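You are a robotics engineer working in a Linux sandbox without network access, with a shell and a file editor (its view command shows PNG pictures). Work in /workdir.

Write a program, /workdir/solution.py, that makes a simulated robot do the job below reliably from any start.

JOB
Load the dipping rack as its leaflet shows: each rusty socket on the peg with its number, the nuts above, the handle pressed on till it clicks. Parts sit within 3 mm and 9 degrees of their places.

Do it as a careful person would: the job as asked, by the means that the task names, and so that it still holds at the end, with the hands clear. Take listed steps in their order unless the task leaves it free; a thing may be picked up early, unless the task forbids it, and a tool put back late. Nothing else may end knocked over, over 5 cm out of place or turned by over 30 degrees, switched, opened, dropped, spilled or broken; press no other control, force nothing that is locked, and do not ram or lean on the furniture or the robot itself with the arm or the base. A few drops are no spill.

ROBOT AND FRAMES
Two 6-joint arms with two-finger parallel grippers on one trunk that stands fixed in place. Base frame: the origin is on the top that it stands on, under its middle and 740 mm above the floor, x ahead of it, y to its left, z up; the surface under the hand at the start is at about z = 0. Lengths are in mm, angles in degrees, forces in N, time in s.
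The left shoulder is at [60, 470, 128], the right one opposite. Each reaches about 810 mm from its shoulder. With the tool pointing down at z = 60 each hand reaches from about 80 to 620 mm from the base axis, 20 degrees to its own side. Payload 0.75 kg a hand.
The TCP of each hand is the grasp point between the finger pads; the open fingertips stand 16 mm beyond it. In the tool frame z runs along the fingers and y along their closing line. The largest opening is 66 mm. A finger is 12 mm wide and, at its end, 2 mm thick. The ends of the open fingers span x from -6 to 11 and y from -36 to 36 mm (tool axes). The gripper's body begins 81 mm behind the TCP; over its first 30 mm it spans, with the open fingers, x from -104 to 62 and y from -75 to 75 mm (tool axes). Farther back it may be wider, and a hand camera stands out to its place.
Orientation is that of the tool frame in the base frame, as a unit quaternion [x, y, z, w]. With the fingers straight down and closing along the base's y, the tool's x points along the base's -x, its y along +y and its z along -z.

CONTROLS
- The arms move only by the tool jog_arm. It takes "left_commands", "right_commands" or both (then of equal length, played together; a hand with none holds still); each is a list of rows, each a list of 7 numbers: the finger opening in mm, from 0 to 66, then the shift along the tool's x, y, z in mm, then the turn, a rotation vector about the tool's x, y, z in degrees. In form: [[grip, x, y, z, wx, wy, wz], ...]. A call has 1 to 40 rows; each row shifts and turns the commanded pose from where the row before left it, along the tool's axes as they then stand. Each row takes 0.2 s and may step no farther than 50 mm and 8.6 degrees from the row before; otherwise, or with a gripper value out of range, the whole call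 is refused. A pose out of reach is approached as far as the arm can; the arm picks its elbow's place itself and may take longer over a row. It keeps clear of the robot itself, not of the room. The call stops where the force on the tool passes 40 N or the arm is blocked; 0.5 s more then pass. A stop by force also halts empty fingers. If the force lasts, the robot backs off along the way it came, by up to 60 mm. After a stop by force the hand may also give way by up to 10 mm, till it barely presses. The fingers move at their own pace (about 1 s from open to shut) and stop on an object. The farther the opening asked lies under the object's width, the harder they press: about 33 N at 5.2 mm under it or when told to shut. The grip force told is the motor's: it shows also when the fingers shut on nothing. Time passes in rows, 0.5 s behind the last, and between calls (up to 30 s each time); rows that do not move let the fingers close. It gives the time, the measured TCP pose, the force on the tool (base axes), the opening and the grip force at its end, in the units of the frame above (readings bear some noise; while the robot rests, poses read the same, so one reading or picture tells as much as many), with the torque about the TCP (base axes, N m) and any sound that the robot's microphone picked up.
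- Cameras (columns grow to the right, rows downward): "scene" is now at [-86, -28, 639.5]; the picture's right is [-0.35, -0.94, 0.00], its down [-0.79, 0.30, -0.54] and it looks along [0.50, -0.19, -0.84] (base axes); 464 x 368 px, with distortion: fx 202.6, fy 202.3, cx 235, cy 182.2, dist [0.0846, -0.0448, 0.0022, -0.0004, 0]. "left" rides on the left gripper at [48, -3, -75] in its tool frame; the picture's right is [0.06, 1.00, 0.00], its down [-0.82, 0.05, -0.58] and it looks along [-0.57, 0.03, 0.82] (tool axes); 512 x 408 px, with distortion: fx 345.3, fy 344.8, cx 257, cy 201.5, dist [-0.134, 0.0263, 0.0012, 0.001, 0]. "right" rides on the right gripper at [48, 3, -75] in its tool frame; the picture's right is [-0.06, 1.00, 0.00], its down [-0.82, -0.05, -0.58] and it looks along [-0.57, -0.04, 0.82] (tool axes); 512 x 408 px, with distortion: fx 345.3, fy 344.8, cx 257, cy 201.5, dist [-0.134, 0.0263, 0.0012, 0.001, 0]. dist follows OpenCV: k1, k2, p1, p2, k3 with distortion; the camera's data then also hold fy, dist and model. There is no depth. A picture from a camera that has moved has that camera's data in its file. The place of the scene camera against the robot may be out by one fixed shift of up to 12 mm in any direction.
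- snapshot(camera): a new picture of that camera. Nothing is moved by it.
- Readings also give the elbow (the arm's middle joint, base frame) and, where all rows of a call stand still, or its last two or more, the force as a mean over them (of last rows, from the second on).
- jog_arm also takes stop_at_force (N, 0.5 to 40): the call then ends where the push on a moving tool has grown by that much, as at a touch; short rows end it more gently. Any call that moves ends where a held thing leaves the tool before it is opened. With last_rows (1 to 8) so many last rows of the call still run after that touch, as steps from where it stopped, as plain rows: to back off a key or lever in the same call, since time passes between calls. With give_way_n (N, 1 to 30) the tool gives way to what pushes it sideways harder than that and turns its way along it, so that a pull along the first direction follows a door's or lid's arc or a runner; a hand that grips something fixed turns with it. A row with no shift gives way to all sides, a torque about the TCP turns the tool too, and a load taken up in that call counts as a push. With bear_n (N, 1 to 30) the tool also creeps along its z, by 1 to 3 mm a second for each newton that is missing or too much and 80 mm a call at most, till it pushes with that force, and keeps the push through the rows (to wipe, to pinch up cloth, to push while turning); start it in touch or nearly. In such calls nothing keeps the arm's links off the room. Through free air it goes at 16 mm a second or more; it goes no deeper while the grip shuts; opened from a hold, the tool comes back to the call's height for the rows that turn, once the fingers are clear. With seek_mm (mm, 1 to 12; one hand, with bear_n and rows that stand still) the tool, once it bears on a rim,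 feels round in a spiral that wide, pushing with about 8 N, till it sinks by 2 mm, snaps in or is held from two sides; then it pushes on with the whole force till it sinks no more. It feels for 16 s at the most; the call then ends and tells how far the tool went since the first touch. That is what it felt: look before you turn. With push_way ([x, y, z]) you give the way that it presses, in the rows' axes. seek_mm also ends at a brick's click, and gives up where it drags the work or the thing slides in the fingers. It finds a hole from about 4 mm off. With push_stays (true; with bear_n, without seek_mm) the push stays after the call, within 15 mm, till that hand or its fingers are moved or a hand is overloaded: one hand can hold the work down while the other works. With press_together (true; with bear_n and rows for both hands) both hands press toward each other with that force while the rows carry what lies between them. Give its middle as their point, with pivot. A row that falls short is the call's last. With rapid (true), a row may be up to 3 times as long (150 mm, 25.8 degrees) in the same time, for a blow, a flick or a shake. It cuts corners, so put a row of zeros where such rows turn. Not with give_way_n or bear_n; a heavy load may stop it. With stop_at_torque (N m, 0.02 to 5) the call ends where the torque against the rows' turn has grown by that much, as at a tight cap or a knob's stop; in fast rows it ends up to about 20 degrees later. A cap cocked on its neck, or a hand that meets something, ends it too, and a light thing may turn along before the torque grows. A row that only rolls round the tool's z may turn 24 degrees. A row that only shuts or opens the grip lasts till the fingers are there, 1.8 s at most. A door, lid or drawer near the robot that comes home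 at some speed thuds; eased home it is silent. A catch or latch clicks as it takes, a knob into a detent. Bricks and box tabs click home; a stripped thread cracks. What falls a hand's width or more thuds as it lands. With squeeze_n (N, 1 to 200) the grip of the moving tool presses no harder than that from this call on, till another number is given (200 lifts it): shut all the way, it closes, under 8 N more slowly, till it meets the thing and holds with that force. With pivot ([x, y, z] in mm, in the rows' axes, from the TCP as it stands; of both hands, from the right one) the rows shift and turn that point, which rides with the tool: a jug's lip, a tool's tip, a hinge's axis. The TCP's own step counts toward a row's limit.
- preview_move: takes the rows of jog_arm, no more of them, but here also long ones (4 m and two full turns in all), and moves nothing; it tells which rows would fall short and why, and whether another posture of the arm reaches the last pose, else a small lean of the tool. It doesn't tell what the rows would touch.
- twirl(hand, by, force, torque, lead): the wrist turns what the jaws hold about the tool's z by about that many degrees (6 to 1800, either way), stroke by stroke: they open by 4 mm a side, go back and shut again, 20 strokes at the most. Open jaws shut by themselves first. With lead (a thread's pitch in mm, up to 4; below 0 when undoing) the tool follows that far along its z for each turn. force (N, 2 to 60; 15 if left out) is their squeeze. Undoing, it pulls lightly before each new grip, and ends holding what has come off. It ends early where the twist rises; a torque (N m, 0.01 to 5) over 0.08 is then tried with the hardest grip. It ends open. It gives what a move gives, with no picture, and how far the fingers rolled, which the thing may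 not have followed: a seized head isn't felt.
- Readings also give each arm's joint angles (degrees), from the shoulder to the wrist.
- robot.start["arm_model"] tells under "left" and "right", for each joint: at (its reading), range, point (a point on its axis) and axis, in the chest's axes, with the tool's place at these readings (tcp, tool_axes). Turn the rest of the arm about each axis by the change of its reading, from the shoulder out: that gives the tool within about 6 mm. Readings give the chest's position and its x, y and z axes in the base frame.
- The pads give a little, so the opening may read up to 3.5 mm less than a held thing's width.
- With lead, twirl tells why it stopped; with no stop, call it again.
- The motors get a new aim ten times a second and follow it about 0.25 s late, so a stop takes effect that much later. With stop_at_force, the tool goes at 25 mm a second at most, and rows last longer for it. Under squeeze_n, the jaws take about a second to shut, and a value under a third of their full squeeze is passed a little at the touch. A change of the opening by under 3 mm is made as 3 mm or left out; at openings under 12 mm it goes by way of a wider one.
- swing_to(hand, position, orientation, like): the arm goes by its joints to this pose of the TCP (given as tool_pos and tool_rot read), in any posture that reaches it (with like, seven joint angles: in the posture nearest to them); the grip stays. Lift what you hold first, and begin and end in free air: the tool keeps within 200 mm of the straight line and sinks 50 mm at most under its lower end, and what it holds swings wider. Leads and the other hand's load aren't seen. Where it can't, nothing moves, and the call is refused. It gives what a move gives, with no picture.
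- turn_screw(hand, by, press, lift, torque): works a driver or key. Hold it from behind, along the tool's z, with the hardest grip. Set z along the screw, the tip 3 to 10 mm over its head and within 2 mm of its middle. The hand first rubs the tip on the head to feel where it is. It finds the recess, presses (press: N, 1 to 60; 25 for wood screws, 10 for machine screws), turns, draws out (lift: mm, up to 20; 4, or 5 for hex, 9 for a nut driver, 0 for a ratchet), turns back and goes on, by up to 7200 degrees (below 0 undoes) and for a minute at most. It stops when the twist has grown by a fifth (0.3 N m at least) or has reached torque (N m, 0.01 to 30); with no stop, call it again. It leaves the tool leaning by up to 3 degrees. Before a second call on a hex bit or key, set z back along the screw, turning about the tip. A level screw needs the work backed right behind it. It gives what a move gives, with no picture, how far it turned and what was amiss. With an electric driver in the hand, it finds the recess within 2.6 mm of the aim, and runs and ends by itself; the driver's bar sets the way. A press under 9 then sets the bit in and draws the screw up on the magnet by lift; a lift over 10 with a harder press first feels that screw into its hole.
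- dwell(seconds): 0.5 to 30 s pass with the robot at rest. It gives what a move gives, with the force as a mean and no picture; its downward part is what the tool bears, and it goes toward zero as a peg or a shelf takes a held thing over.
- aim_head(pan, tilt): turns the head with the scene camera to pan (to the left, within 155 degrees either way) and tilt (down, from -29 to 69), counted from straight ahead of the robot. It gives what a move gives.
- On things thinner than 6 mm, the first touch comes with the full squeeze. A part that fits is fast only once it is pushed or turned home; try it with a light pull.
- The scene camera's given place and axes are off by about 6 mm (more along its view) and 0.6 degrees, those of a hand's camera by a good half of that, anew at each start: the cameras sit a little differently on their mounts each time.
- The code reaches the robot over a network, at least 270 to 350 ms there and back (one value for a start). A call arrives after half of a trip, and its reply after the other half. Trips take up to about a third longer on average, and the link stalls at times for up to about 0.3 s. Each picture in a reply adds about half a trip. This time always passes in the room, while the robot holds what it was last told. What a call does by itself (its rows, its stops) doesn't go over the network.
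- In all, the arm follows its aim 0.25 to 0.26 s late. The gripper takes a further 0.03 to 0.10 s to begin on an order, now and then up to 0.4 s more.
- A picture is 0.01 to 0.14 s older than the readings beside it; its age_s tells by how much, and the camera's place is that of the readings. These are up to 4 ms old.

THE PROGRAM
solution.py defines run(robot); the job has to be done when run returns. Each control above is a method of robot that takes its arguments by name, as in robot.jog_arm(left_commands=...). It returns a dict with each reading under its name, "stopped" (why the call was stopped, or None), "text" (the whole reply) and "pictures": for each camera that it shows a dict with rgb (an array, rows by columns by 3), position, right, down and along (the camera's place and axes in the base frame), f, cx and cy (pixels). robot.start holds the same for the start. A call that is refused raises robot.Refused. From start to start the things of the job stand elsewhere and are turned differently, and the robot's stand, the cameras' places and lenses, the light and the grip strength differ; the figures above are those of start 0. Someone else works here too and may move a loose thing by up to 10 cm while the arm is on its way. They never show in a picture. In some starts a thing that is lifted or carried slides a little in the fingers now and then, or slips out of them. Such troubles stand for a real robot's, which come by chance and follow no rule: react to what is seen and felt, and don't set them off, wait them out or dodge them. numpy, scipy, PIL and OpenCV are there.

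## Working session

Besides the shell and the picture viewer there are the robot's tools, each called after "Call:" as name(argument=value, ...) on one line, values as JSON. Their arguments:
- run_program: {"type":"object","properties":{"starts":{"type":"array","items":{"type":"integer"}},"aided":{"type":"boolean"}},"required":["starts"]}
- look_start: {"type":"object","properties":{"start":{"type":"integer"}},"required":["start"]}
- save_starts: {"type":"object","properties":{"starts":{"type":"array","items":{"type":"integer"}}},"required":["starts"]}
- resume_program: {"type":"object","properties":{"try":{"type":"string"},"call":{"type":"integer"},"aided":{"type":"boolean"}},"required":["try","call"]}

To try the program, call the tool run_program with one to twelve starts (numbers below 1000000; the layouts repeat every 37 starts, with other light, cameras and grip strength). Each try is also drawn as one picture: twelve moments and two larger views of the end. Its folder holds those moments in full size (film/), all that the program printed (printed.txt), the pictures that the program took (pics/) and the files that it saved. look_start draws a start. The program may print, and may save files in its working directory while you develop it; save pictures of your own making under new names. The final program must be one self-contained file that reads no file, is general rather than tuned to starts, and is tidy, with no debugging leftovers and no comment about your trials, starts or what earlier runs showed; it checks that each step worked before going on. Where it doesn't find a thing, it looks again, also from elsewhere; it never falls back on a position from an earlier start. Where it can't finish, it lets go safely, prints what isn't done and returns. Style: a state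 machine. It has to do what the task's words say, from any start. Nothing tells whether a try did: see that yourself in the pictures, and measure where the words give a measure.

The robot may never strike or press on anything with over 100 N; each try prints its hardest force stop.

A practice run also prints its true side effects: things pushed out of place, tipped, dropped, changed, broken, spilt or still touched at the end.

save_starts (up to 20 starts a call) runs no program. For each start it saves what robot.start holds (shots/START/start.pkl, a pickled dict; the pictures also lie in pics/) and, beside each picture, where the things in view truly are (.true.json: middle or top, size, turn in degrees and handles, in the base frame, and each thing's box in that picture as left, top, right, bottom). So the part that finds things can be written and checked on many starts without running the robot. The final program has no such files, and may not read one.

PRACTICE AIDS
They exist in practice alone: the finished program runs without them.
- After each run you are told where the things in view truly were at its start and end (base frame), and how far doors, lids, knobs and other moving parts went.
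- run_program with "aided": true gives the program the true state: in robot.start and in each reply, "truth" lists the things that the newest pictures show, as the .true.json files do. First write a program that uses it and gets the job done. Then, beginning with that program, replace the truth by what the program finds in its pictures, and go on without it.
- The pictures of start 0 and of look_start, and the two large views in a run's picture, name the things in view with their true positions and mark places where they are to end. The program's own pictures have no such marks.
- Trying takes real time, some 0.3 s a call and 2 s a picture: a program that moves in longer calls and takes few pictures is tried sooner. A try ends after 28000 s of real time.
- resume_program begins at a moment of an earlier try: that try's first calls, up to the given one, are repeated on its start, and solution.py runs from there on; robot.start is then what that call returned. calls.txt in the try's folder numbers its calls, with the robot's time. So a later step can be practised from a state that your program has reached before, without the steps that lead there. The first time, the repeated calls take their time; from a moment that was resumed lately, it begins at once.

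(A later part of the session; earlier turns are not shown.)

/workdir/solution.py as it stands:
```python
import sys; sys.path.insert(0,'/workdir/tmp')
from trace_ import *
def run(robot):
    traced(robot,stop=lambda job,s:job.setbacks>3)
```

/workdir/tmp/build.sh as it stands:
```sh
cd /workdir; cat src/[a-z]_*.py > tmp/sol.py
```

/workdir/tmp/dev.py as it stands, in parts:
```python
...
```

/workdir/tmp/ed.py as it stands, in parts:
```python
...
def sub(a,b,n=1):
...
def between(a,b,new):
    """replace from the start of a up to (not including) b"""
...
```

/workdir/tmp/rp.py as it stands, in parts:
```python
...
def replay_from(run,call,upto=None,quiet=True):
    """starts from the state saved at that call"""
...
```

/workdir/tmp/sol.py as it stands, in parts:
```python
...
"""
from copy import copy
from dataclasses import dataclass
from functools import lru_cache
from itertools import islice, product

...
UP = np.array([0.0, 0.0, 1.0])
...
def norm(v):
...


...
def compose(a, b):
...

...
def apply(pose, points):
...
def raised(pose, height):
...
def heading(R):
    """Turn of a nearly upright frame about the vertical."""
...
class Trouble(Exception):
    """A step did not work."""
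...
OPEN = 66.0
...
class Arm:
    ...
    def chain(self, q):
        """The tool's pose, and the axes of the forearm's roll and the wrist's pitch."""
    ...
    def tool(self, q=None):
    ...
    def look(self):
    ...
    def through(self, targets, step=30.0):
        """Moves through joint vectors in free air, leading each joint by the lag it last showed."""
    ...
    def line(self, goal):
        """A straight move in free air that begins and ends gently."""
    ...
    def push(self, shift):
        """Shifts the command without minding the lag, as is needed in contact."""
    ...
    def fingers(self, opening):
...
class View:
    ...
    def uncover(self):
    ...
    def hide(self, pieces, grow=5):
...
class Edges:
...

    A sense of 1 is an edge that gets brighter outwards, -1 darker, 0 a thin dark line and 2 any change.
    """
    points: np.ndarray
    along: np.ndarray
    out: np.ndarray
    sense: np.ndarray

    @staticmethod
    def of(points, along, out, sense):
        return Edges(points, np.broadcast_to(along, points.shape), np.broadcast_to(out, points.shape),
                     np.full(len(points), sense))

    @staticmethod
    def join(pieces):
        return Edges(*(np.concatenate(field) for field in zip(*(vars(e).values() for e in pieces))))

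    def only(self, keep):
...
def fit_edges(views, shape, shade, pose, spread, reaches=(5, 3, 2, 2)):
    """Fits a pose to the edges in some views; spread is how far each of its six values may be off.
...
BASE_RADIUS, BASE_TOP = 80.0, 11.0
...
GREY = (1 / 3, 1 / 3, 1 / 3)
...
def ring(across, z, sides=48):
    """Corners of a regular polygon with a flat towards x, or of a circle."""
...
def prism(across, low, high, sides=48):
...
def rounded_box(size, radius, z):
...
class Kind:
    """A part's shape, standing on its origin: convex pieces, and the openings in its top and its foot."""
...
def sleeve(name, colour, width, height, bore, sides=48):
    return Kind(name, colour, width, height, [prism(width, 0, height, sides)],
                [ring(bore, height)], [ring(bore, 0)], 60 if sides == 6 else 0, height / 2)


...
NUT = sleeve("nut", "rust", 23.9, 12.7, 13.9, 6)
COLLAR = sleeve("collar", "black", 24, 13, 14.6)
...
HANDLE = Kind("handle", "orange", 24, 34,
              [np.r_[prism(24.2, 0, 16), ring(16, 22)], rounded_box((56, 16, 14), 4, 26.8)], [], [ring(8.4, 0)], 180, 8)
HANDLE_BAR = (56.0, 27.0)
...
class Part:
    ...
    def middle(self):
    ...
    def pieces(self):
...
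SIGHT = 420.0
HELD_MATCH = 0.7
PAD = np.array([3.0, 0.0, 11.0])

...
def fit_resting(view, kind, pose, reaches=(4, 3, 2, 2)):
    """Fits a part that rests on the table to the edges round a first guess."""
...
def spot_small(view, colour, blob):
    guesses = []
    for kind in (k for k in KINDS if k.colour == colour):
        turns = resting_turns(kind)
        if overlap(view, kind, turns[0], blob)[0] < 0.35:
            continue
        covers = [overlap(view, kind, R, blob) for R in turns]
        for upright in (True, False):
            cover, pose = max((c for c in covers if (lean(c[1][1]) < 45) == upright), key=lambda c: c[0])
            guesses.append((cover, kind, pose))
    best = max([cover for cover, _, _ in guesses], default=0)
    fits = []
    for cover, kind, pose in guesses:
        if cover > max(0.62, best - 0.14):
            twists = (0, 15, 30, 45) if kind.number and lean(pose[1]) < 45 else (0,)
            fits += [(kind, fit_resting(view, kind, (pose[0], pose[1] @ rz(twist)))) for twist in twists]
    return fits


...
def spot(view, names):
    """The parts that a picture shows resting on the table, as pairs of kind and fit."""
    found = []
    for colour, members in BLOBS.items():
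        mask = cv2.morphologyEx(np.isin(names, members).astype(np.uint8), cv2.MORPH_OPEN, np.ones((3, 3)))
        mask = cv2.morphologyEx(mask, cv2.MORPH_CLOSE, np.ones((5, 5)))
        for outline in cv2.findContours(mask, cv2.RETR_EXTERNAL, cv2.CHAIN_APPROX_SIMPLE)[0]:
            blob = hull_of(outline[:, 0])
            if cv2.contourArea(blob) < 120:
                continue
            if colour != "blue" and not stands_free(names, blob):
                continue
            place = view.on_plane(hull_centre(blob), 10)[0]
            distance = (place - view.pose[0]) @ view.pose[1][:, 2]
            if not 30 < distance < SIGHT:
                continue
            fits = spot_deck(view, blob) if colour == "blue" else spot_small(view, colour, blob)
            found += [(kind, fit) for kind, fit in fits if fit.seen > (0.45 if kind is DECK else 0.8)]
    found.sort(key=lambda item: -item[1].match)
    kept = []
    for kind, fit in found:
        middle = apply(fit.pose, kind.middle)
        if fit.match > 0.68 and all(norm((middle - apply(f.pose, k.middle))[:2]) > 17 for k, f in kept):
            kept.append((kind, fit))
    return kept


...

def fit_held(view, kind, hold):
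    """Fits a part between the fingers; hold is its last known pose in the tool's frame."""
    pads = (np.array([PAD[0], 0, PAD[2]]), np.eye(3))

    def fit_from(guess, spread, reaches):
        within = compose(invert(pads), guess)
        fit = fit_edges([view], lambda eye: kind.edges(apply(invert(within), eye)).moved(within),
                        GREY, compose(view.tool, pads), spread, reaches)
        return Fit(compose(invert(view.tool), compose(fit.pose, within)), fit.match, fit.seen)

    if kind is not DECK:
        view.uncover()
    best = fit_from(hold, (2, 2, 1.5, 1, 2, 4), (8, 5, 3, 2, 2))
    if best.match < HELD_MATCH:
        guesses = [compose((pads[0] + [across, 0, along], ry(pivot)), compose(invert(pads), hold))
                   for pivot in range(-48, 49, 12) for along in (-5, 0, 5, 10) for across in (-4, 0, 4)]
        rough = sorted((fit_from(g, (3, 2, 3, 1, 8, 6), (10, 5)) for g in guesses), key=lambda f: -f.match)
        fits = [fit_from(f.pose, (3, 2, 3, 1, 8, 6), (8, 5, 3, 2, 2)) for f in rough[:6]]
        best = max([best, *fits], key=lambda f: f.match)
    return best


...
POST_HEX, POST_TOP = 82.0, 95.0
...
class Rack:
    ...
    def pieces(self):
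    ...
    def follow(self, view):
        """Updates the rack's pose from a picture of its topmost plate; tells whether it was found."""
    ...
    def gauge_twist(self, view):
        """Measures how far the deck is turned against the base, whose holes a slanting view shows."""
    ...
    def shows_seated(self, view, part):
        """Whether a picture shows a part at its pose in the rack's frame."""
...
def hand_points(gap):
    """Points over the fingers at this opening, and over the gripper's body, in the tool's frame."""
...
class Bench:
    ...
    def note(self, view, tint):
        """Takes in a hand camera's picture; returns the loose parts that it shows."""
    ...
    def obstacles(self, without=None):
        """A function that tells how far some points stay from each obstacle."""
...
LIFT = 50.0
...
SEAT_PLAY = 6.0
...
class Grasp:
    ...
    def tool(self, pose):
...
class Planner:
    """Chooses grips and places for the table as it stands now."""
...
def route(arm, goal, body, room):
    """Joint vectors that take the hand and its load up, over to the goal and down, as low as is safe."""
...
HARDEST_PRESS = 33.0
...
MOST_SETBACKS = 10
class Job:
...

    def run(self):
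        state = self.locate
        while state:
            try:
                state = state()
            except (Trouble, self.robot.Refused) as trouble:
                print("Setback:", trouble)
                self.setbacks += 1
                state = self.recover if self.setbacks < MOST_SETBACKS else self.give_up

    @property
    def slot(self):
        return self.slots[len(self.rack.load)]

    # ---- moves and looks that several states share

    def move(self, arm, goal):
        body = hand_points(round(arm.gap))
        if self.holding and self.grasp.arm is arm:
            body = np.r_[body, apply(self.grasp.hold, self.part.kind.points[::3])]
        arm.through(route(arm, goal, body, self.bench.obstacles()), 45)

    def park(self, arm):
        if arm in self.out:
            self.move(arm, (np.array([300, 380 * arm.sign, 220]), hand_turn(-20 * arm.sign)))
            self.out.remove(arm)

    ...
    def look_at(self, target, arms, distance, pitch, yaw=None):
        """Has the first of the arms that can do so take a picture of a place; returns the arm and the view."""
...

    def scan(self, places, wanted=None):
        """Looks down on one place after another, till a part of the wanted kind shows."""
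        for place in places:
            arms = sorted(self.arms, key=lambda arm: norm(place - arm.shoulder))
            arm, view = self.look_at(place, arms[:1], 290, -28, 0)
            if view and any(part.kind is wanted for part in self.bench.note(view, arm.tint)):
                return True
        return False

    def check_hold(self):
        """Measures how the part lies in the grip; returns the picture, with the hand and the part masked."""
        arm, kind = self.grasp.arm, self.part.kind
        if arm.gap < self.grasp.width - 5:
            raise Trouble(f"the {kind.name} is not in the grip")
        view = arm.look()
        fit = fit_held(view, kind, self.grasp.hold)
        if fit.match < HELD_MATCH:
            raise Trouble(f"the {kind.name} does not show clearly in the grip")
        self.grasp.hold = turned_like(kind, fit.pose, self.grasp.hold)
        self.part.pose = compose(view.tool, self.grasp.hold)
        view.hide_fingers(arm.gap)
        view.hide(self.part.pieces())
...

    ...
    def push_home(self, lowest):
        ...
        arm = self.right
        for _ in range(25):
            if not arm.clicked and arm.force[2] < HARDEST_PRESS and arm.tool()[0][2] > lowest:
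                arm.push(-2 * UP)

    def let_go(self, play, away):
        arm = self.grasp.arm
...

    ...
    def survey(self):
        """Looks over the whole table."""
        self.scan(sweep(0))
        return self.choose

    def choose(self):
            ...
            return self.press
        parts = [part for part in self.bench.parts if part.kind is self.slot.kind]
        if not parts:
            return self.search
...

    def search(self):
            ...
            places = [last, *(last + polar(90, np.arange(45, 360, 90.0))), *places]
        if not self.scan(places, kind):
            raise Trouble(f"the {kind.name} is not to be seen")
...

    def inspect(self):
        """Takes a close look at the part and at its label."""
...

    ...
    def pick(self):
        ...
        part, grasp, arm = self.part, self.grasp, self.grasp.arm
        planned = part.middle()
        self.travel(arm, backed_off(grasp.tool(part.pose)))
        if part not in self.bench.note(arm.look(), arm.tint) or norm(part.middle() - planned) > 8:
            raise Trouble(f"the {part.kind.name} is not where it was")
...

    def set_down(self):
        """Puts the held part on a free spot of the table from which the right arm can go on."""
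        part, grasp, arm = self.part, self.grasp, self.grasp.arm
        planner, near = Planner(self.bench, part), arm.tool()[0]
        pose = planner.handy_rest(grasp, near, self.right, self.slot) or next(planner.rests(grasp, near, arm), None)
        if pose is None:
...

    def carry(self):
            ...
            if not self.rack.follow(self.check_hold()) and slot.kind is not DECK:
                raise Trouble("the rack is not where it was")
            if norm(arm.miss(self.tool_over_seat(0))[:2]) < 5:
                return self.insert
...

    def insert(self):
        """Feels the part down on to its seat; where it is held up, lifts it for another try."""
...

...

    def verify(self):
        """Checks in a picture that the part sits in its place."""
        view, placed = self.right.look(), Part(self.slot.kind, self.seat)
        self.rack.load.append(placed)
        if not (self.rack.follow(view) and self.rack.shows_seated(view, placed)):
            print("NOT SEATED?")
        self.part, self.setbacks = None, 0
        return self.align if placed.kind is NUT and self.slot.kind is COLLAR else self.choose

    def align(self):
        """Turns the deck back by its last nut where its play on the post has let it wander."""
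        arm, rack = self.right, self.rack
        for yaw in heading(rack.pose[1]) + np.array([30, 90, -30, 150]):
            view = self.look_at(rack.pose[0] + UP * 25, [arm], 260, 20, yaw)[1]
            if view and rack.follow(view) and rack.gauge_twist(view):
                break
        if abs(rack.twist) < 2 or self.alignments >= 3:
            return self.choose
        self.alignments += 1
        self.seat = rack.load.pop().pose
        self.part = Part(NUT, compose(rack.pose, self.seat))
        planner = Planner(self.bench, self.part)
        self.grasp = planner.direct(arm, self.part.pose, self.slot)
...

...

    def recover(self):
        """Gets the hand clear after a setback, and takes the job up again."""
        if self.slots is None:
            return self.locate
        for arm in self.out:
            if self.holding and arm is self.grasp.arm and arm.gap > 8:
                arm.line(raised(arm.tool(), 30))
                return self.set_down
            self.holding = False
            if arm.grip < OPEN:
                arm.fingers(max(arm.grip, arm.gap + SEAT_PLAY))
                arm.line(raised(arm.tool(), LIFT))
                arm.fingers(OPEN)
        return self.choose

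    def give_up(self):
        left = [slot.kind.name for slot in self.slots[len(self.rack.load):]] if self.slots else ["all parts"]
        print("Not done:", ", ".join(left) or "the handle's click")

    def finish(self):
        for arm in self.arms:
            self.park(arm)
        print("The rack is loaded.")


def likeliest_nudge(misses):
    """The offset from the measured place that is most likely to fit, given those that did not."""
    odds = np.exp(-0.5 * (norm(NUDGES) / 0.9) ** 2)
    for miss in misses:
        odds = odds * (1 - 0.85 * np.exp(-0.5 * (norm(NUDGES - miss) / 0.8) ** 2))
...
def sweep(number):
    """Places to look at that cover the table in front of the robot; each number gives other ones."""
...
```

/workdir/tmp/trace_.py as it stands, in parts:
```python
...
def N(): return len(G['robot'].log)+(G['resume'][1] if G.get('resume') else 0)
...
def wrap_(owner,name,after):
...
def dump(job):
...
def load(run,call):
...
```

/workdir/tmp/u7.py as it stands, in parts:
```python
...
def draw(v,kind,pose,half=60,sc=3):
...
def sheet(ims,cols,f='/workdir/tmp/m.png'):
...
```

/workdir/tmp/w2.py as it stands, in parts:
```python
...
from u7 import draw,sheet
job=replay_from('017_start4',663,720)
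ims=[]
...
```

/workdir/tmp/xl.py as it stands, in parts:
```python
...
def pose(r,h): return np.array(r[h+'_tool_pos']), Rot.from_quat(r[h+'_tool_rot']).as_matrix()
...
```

View /workdir/tmp/m.png

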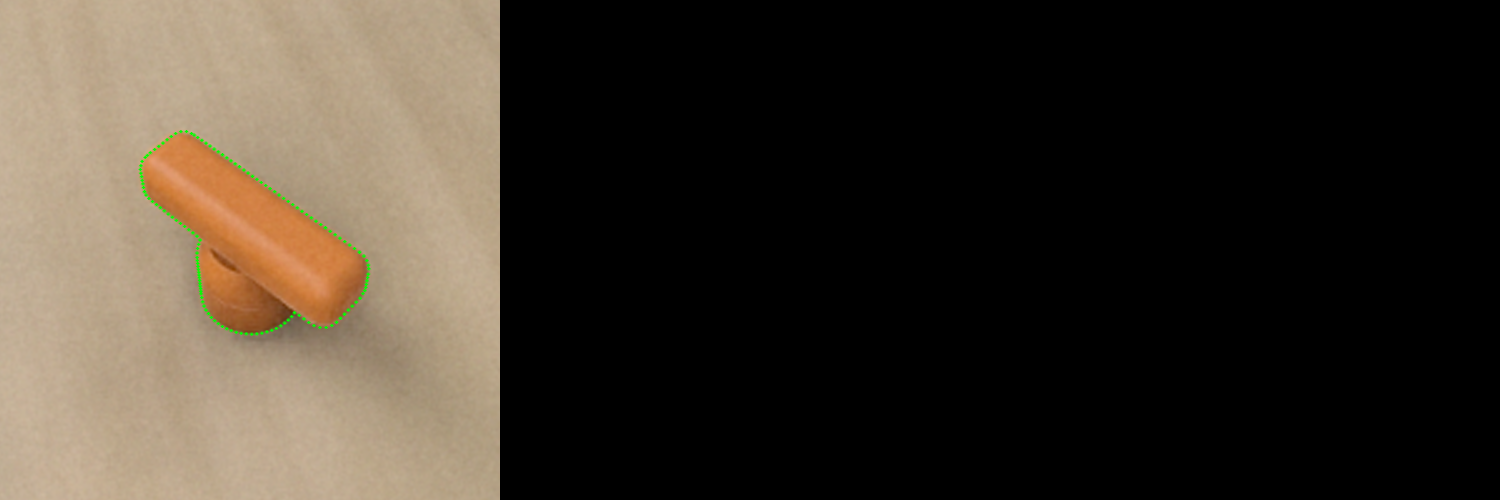

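```bash
cd /workdir/tmp; cat > e1.py <<'E'
from ed import *
sub("from copy import copy\n","from contextlib import suppress\nfrom copy import copy\n")
sub("import islice, product","import chain, islice, product")
sub("60 if sides == 6 else 0, height / 2)","60 if sides == 6 else 0, max(height / 2, 10))")
sub("turns[0], blob)[0] < 0.35","turns[0], blob)[0] < 0.25")
sub('''    @staticmethod
    def is_gone(''','''    def confirm(self, part, view, tint):
        """Measures a part anew in a picture, even if it is partly hidden; tells whether it is still there."""
        before = part.middle()
        if part not in self.note(view, tint):
            fit = fit_resting(view, part.kind, part.pose, (8, 5, 3, 2, 2))
            if fit.match < RESTING_MATCH or fit.seen < 0.5 or part not in self.parts:
                return False
            part.pose = fit.pose
        return norm(part.middle() - before) < 8

    @staticmethod
    def is_gone(''')
sub("HELD_MATCH = 0.7\n","RESTING_MATCH, HELD_MATCH = 0.68, 0.65\n")
sub("if fit.match > 0.68 and all(","if fit.match > RESTING_MATCH and all(")
sub("if best.match < HELD_MATCH:\n        guesses","if best.match < HELD_MATCH + 0.1:\n        guesses")
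sub('''        planned = part.middle()
''','')
sub("if part not in self.bench.note(arm.look(), arm.tint) or norm(part.middle() - planned) > 8:","if not self.bench.confirm(part, arm.look(), arm.tint):")
between("    def scan(self","    def check_hold",'''    def scan(self, places):
        """Looks down on one place after another, pausing after each."""
        for place in places:
            nearer = min(self.arms, key=lambda arm: norm(place - arm.shoulder))
            arm, view = self.look_at(place, [nearer], 290, -28, 0)
            if view:
                yield self.bench.note(view, arm.tint)

    def rack_views(self):
        """Slanting views of the rack from one side after another; each has updated its pose."""
        for yaw in heading(self.rack.pose[1]) + np.array([30, 90, -30, 150]):
            view = self.look_at(self.rack.pose[0] + UP * 25, [self.right], 320 if self.holding else 260, 20, yaw)[1]
            if view and self.holding:
                view.hide(Part(self.part.kind, compose(view.tool, self.grasp.hold)).pieces())
            if view and self.rack.follow(view):
                yield view

    def loose(self, kind):
        return [part for part in self.bench.parts if part.kind is kind]

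''')
sub("        self.scan(sweep(0))\n","        list(self.scan(sweep(0)))\n")
sub("        parts = [part for part in self.bench.parts if part.kind is self.slot.kind]\n","        parts = self.loose(self.slot.kind)\n")
between("        if not self.scan(places, kind):","    def inspect",'''        needed = sum(slot.kind is kind for slot in self.slots[len(self.rack.load):])
        for _ in self.scan(places):
            if len(self.loose(kind)) >= needed:
                break
        if not self.loose(kind):
            raise Trouble(f"the {kind.name} is not to be seen")
        return self.choose

''')
sub('''        for _ in range(25):
            if not arm.clicked and arm.force[2] < HARDEST_PRESS and arm.tool()[0][2] > lowest:
                arm.push(-2 * UP)
''','''        with suppress(Stopped):
            for _ in range(25):
                if not arm.clicked and arm.force[2] < HARDEST_PRESS and arm.tool()[0][2] > lowest:
                    arm.push(-2 * UP)
''')
sub('''                raise Trouble("the rack is not where it was")
''','''                return self.find_rack
''')
sub('''    def insert(self):''','''    def find_rack(self):
        """Looks for the rack from farther off."""
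        self.count_setback("the rack is not where it was")
        if next(self.rack_views(), None) is None:
            raise Trouble("the rack is not to be seen")
        return self.carry

    def insert(self):''')
between("    def run(self):\n        state","    @property",'''    def run(self):
        state = self.locate
        while state:
            try:
                state = state()
            except (Trouble, self.robot.Refused) as trouble:
                self.count_setback(trouble)
                state = self.recover
            if state and self.setbacks >= MOST_SETBACKS:
                state = self.give_up

    def count_setback(self, reason):
        print("Setback:", reason)
        self.setbacks += 1

''')
between("    def verify(self):","        if abs(rack.twist) < 2",'''    def verify(self):
        """Checks in a picture, or else in some from other sides, that the part sits in its place."""
        rack, placed = self.rack, Part(self.slot.kind, self.seat)
        view = self.right.look()
        rack.load.append(placed)
        try:
            views = chain([view] if rack.follow(view) else [], self.rack_views())
            if not any(rack.shows_seated(view, placed) for view in views):
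                self.seat = None
                raise Trouble(f"the {placed.kind.name} does not sit in its place")
        except Trouble:
            rack.load.pop()
            raise
        self.part, self.seat, self.setbacks = None, None, 0
        return self.align if placed.kind is NUT and self.slot.kind is COLLAR else self.choose

    def align(self):
        """Turns the deck back by its last nut where its play on the post has let it wander."""
        arm, rack = self.right, self.rack
        if not any(rack.gauge_twist(view) for view in self.rack_views()):
            return self.choose
''')
between("    def recover(self):","    def finish",'''    def recover(self):
        """Gets the hands clear after a setback, and takes the job up again."""
        if self.slots is None:
            return self.locate
        lost = self.holding and self.grasp.arm.gap < 8
        if self.holding and not lost:
            self.rise(self.grasp.arm)
            return self.set_down
        if lost:
            self.holding, self.part.pose = False, compose(self.grasp.arm.tool(), self.grasp.hold)
        for arm in self.out:
            if arm.grip < OPEN:
                arm.fingers(max(arm.grip, arm.gap + SEAT_PLAY))
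            self.rise(arm)
            arm.fingers(OPEN)
        return self.verify if self.seat else self.search if lost else self.choose

    def give_up(self):
        """Puts down what is held, draws the hands back and tells what is left."""
        with suppress(Trouble, self.robot.Refused):
            if self.holding and self.recover() == self.set_down:
                self.set_down()
        for arm in self.arms:
            with suppress(Trouble, self.robot.Refused):
                self.park(arm)
        left = [slot.kind.name for slot in self.slots[len(self.rack.load):]] if self.slots else ["all parts"]
        print("Not done:", ", ".join(left) or "the handle's click")

''')
sub('''    def let_go(self''','''    def rise(self, arm):
        """Lifts the hand and its load straight up, till they are clear of the rack or of the table."""
        points = apply(arm.tool(), self.body(arm))
        over_rack = norm((arm.tool()[0] - self.rack.pose[0])[:2]) < BASE_RADIUS
        short = (BASE_TOP + POST_TOP + 12 if over_rack else LIFT) - points[:, 2].min()
        if short > 3:
            arm.line(raised(arm.tool(), short))

    def let_go(self''')
between("    def move(self, arm, goal):","    def park",'''    def body(self, arm):
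        """Points over the hand and what it holds, in the tool's frame."""
        points = hand_points(round(arm.gap))
        if self.holding and self.grasp.arm is arm:
            points = np.r_[points, apply(self.grasp.hold, self.part.kind.points[::3])]
        return points

    def move(self, arm, goal):
        arm.through(route(arm, goal, self.body(arm), self.bench.obstacles()), 45)

''')
sub('''        planner, near = Planner(self.bench, part), arm.tool()[0]
''','''        planner, near, self.seat = Planner(self.bench, part), arm.tool()[0], None
''')
E
python e1.py && bash build.sh && sed -i 's/job.setbacks>3/job.setbacks>5/' ../solution.py && python - <<'E'
import sys; sys.path.insert(0,'/workdir/tmp')
from rp import *
job=replay_from('017_start4',663,724,quiet=False)
E
```

```text
[663] == inspect handle t 1041.7 cpu 1
[666]   at [259.9 175.5  14.4] lean 102.9 hd 161.5
[666] == plan handle t 1045.6 cpu 1
[666]    set_down left facing -109 tilt 0 lean 103
[666] == pick handle t 1045.6 cpu 1
[675]   centre miss [ 0.3 -0.1 -0.5  0.  -0.1 -0.2]
[676]   gap 54.9
[678]   held m 0.88 d [-0.5  1.4  0.4] turn [-0.1  2.9  0.4]
[678] == set_down handle t 1045.6 cpu 1
[680]   held m 0.86 d [-0. -0. -0.] turn [-0.   0.5  0. ]
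[689] == inspect handle t 1045.6 cpu 2
[692]   at [163.2 -73.6  13.2] lean 103.1 hd -165.5
[692] == plan handle t 1090.5 cpu 2
[692]    set_down right facing -256 tilt 40 lean 0
[692] == pick handle t 1090.5 cpu 2
[701]   centre miss [ 0.8 -0.5  0.3  0.1  0.1  0.1]
[702]   gap 54.9
[704]   held m 0.75 d [-0.4 -0.5  0.5] turn [ 0.3 -2.5  0.3]
[704] == set_down handle t 1108.1 cpu 2
[706]   held m 0.74 d [-0.1  0.   0.2] turn [ 1.6 -7.6  0.2]
Setback: the right arm stopped: it fell short
[707] == recover handle t 1118.8 cpu 3
Setback: the right arm stopped: it fell short
[708] == recover handle t 1120.1 cpu 3
Setback: the right arm stopped: it fell short
[709] == recover handle t 1121.3 cpu 3
Setback: the right arm stopped: it fell short
[710] == recover handle t 1122.6 cpu 3
Setback: the right arm stopped: it fell short
[711] == recover handle t 1123.6 cpu 3
Setback: the right arm stopped: it fell short
[712] == recover handle t 1124.7 cpu 3
Setback: the right arm stopped: it fell short
[713] == recover handle t 1126.5 cpu 3
[714] == set_down handle t 1128.8 cpu 3
Setback: the right arm stopped: it fell short
[715] == recover handle t 1130.0 cpu 3
Setback: the right arm stopped: it fell short
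[716] == recover handle t 1134.6 cpu 3
[716] == set_down handle t 1134.6 cpu 3
end at 716 jog_arm
```

```bash
cd /workdir/tmp; cat > w2.py <<'E'
from rp import *
from u7 import draw,sheet
H=[]
wrap_(sol,'fit_held',lambda r,v,k,h:H.append((N(),v,k,h,r)))
job=replay_from('017_start4',663,707)
ims=[]
for n,v,k,h,r in H:
    v.uncover(); ims.append(draw(v,k,compose(v.tool,r.pose),125,2)); print(n,r.match)
sheet(ims,2)
E
python w2.py
```

```text
Setback: the right arm stopped: it fell short
end at 707 jog_arm
678 0.8788153238366132
680 0.864737896071746
704 0.7532091279901293
706 0.7424972929344563
```

View /workdir/tmp/m.png

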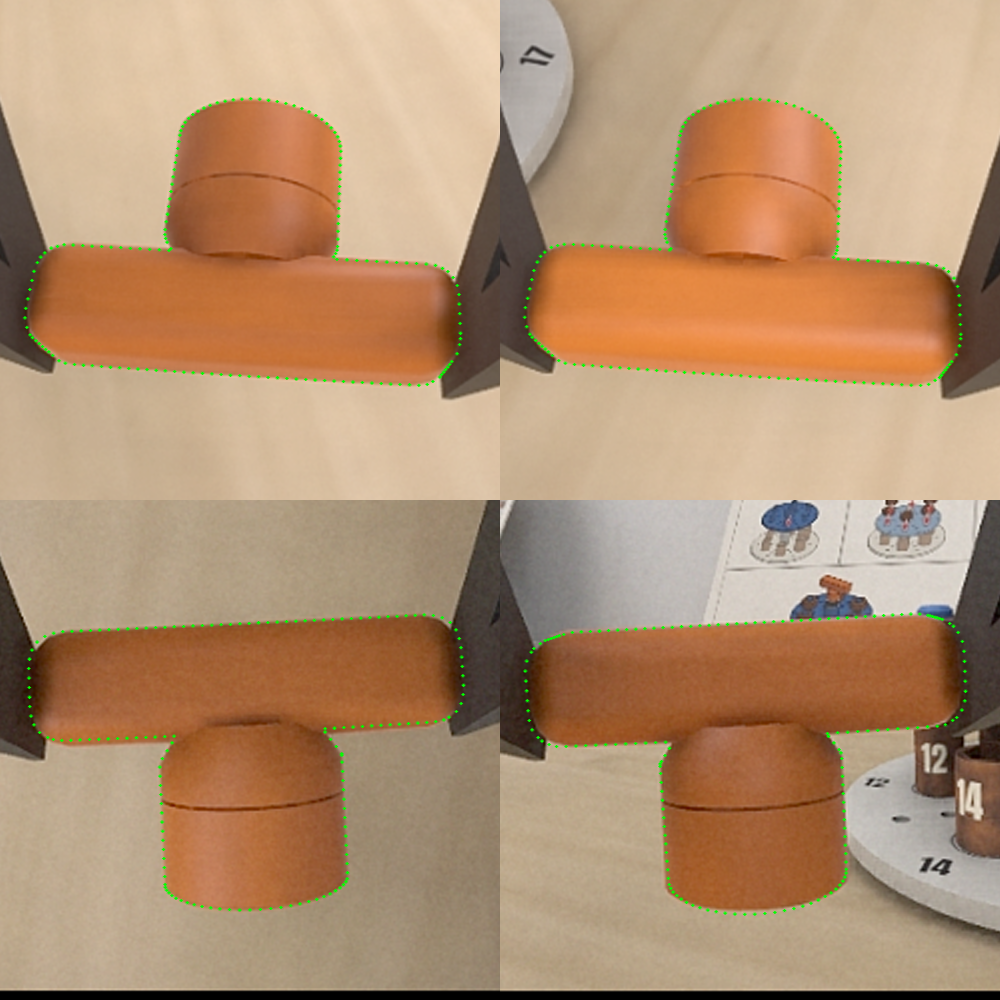

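```bash
cd /workdir/tmp; cat > w3.py <<'E'
from rp import *
from u7 import draw,sheet
import ed
H=[]
wrap_(sol,'fit_held',lambda r,v,k,h:k is HANDLE and H.append(('h',copy(v),compose(v.tool,r.pose))))
wrap_(sol,'spot',lambda r,v,n:[H.append(('t',copy(v),f.pose)) for k,f in r if k is HANDLE and norm(f.pose[0]-v.pose[0])<230])
sol.HELD_MATCH=0.6
for run,call in (('017_start4',663),('017_start5',None),('017_start6',606)):
    if call is None: call=sorted(int(f[:-4]) for f in os.listdir(f'../runs/{run}/st'))[-2]
    try: replay_from(run,call)
    except Exception as e: print(e)
    print(run,len(H))
pickle.dump(H,open('handle.pkl','wb'))
E
python w3.py 2>&1 | tail -20
cat > w4.py <<'E'
from dev import *
from sol import *
import sol
H=pickle.load(open('handle.pkl','rb'))
print([h[0] for h in H])
def kind(x):
    L,W,T,r,z,d,h1,d2,h2=x
    return Kind('handle','orange',24,34,[np.r_[prism(d,0,h1),ring(d2,h2)],rounded_box((L,W,T),r,z)],[],[ring(8.4,0)],180,8)
x=np.array([56,16,14,4,26.8,24.2,16,16,22.])
P=[h[2] for h in H]
def score(x,upd=False):
    k=kind(x); out=[]
    for i,(t,v,_) in enumerate(H):
        if t=='h': v.uncover()
        f=fit_edges([v],k.edges,GREY,P[i],(2,2,2,1.5,1.5,3),(4,2,2)); out.append(f.match)
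        if upd: P[i]=f.pose
    return np.array(out)
best=score(x,True); print(best.mean(),best)
for step in (0.6,0.3):
  for rep in range(2):
    for j in range(len(x)):
        for s in (step,-step):
            y=x.copy(); y[j]+=s*(2 if j>5 else 1); sc=score(y)
            if sc.mean()>best.mean()+.001: x=y; best=score(x,True); break
    print(x,best.mean(),best,flush=True)
E
timeout 550 python w4.py
```

```text
Setback: the right arm stopped: it fell short
end at 720 jog_arm
017_start4 9
The rack is loaded.
017_start5 16
The rack is loaded.
017_start6 23
['t', 't', 'h', 'h', 't', 't', 'h', 'h', 't', 't', 't', 'h', 'h', 't', 'h', 'h', 't', 't', 'h', 'h', 't', 'h', 'h']
0.8500699406592783 [0.82 0.8  0.88 0.86 0.95 0.79 0.76 0.74 0.95 0.87 0.94 0.85 0.84 0.85 0.77 0.77 0.94 0.95 0.83 0.85 0.87 0.81 0.85]
[56.  15.4 14.6  4.6 26.8 24.2 16.  17.2 22. ] 0.8851590217180134 [0.89 0.89 0.93 0.93 0.96 0.9  0.85 0.82 0.94 0.9  0.96 0.94 0.82 0.92 0.82 0.75 0.94 0.93 0.83 0.94 0.95 0.78 0.79]
[56.  16.  14.6  4.6 26.8 24.2 16.  17.2 23.2] 0.8983391603249126 [0.89 0.9  0.92 0.93 0.96 0.9  0.86 0.83 0.96 0.9  0.95 0.88 0.87 0.89 0.85 0.81 0.95 0.96 0.85 0.87 0.92 0.88 0.9 ]
[56.3 15.7 14.9  4.6 26.8 24.2 16.  17.2 23.2] 0.9120896669821302 [0.93 0.91 0.93 0.95 0.96 0.89 0.9  0.9  0.96 0.92 0.96 0.93 0.89 0.92 0.88 0.81 0.94 0.97 0.83 0.93 0.95 0.86 0.86]
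[56.3 15.7 14.9  4.6 26.8 24.2 16.  17.2 23.2] 0.9120896669821302 [0.93 0.91 0.93 0.95 0.96 0.89 0.9  0.9  0.96 0.92 0.96 0.93 0.89 0.92 0.88 0.81 0.94 0.97 0.83 0.93 0.95 0.86 0.86]
```

```bash
cd /workdir/tmp; cat > e2.py <<'E'
from ed import *
sub("ring(16, 22)], rounded_box((56, 16, 14), 4, 26.8)]","ring(17.2, 23.2)], rounded_box((56.3, 15.7, 14.9), 4.6, 26.8)]")
sub("RESTING_MATCH, HELD_MATCH = 0.68, 0.65","RESTING_MATCH, HELD_MATCH = 0.68, 0.62")
sub("        best = max([best, *fits], key=lambda f: f.match)\n","        best = max([best, *(fit for fit in fits if fit.match > best.match + 0.05)], key=lambda f: f.match)\n")
E
python e2.py; bash build.sh; cat > sum.sh <<'E'
for d in /workdir/runs/$1_*; do echo "#### $(basename $d) $(tail -1 $d/out.txt | cut -c1-80)"; grep -E "Setback|Traceback|Error|Not done|-> carry|HEARD|twist|  parts|== (search|find_rack|recover)" $d/out.txt | cut -c1-${2:-110}; done
E
```

```text
(no output)
```

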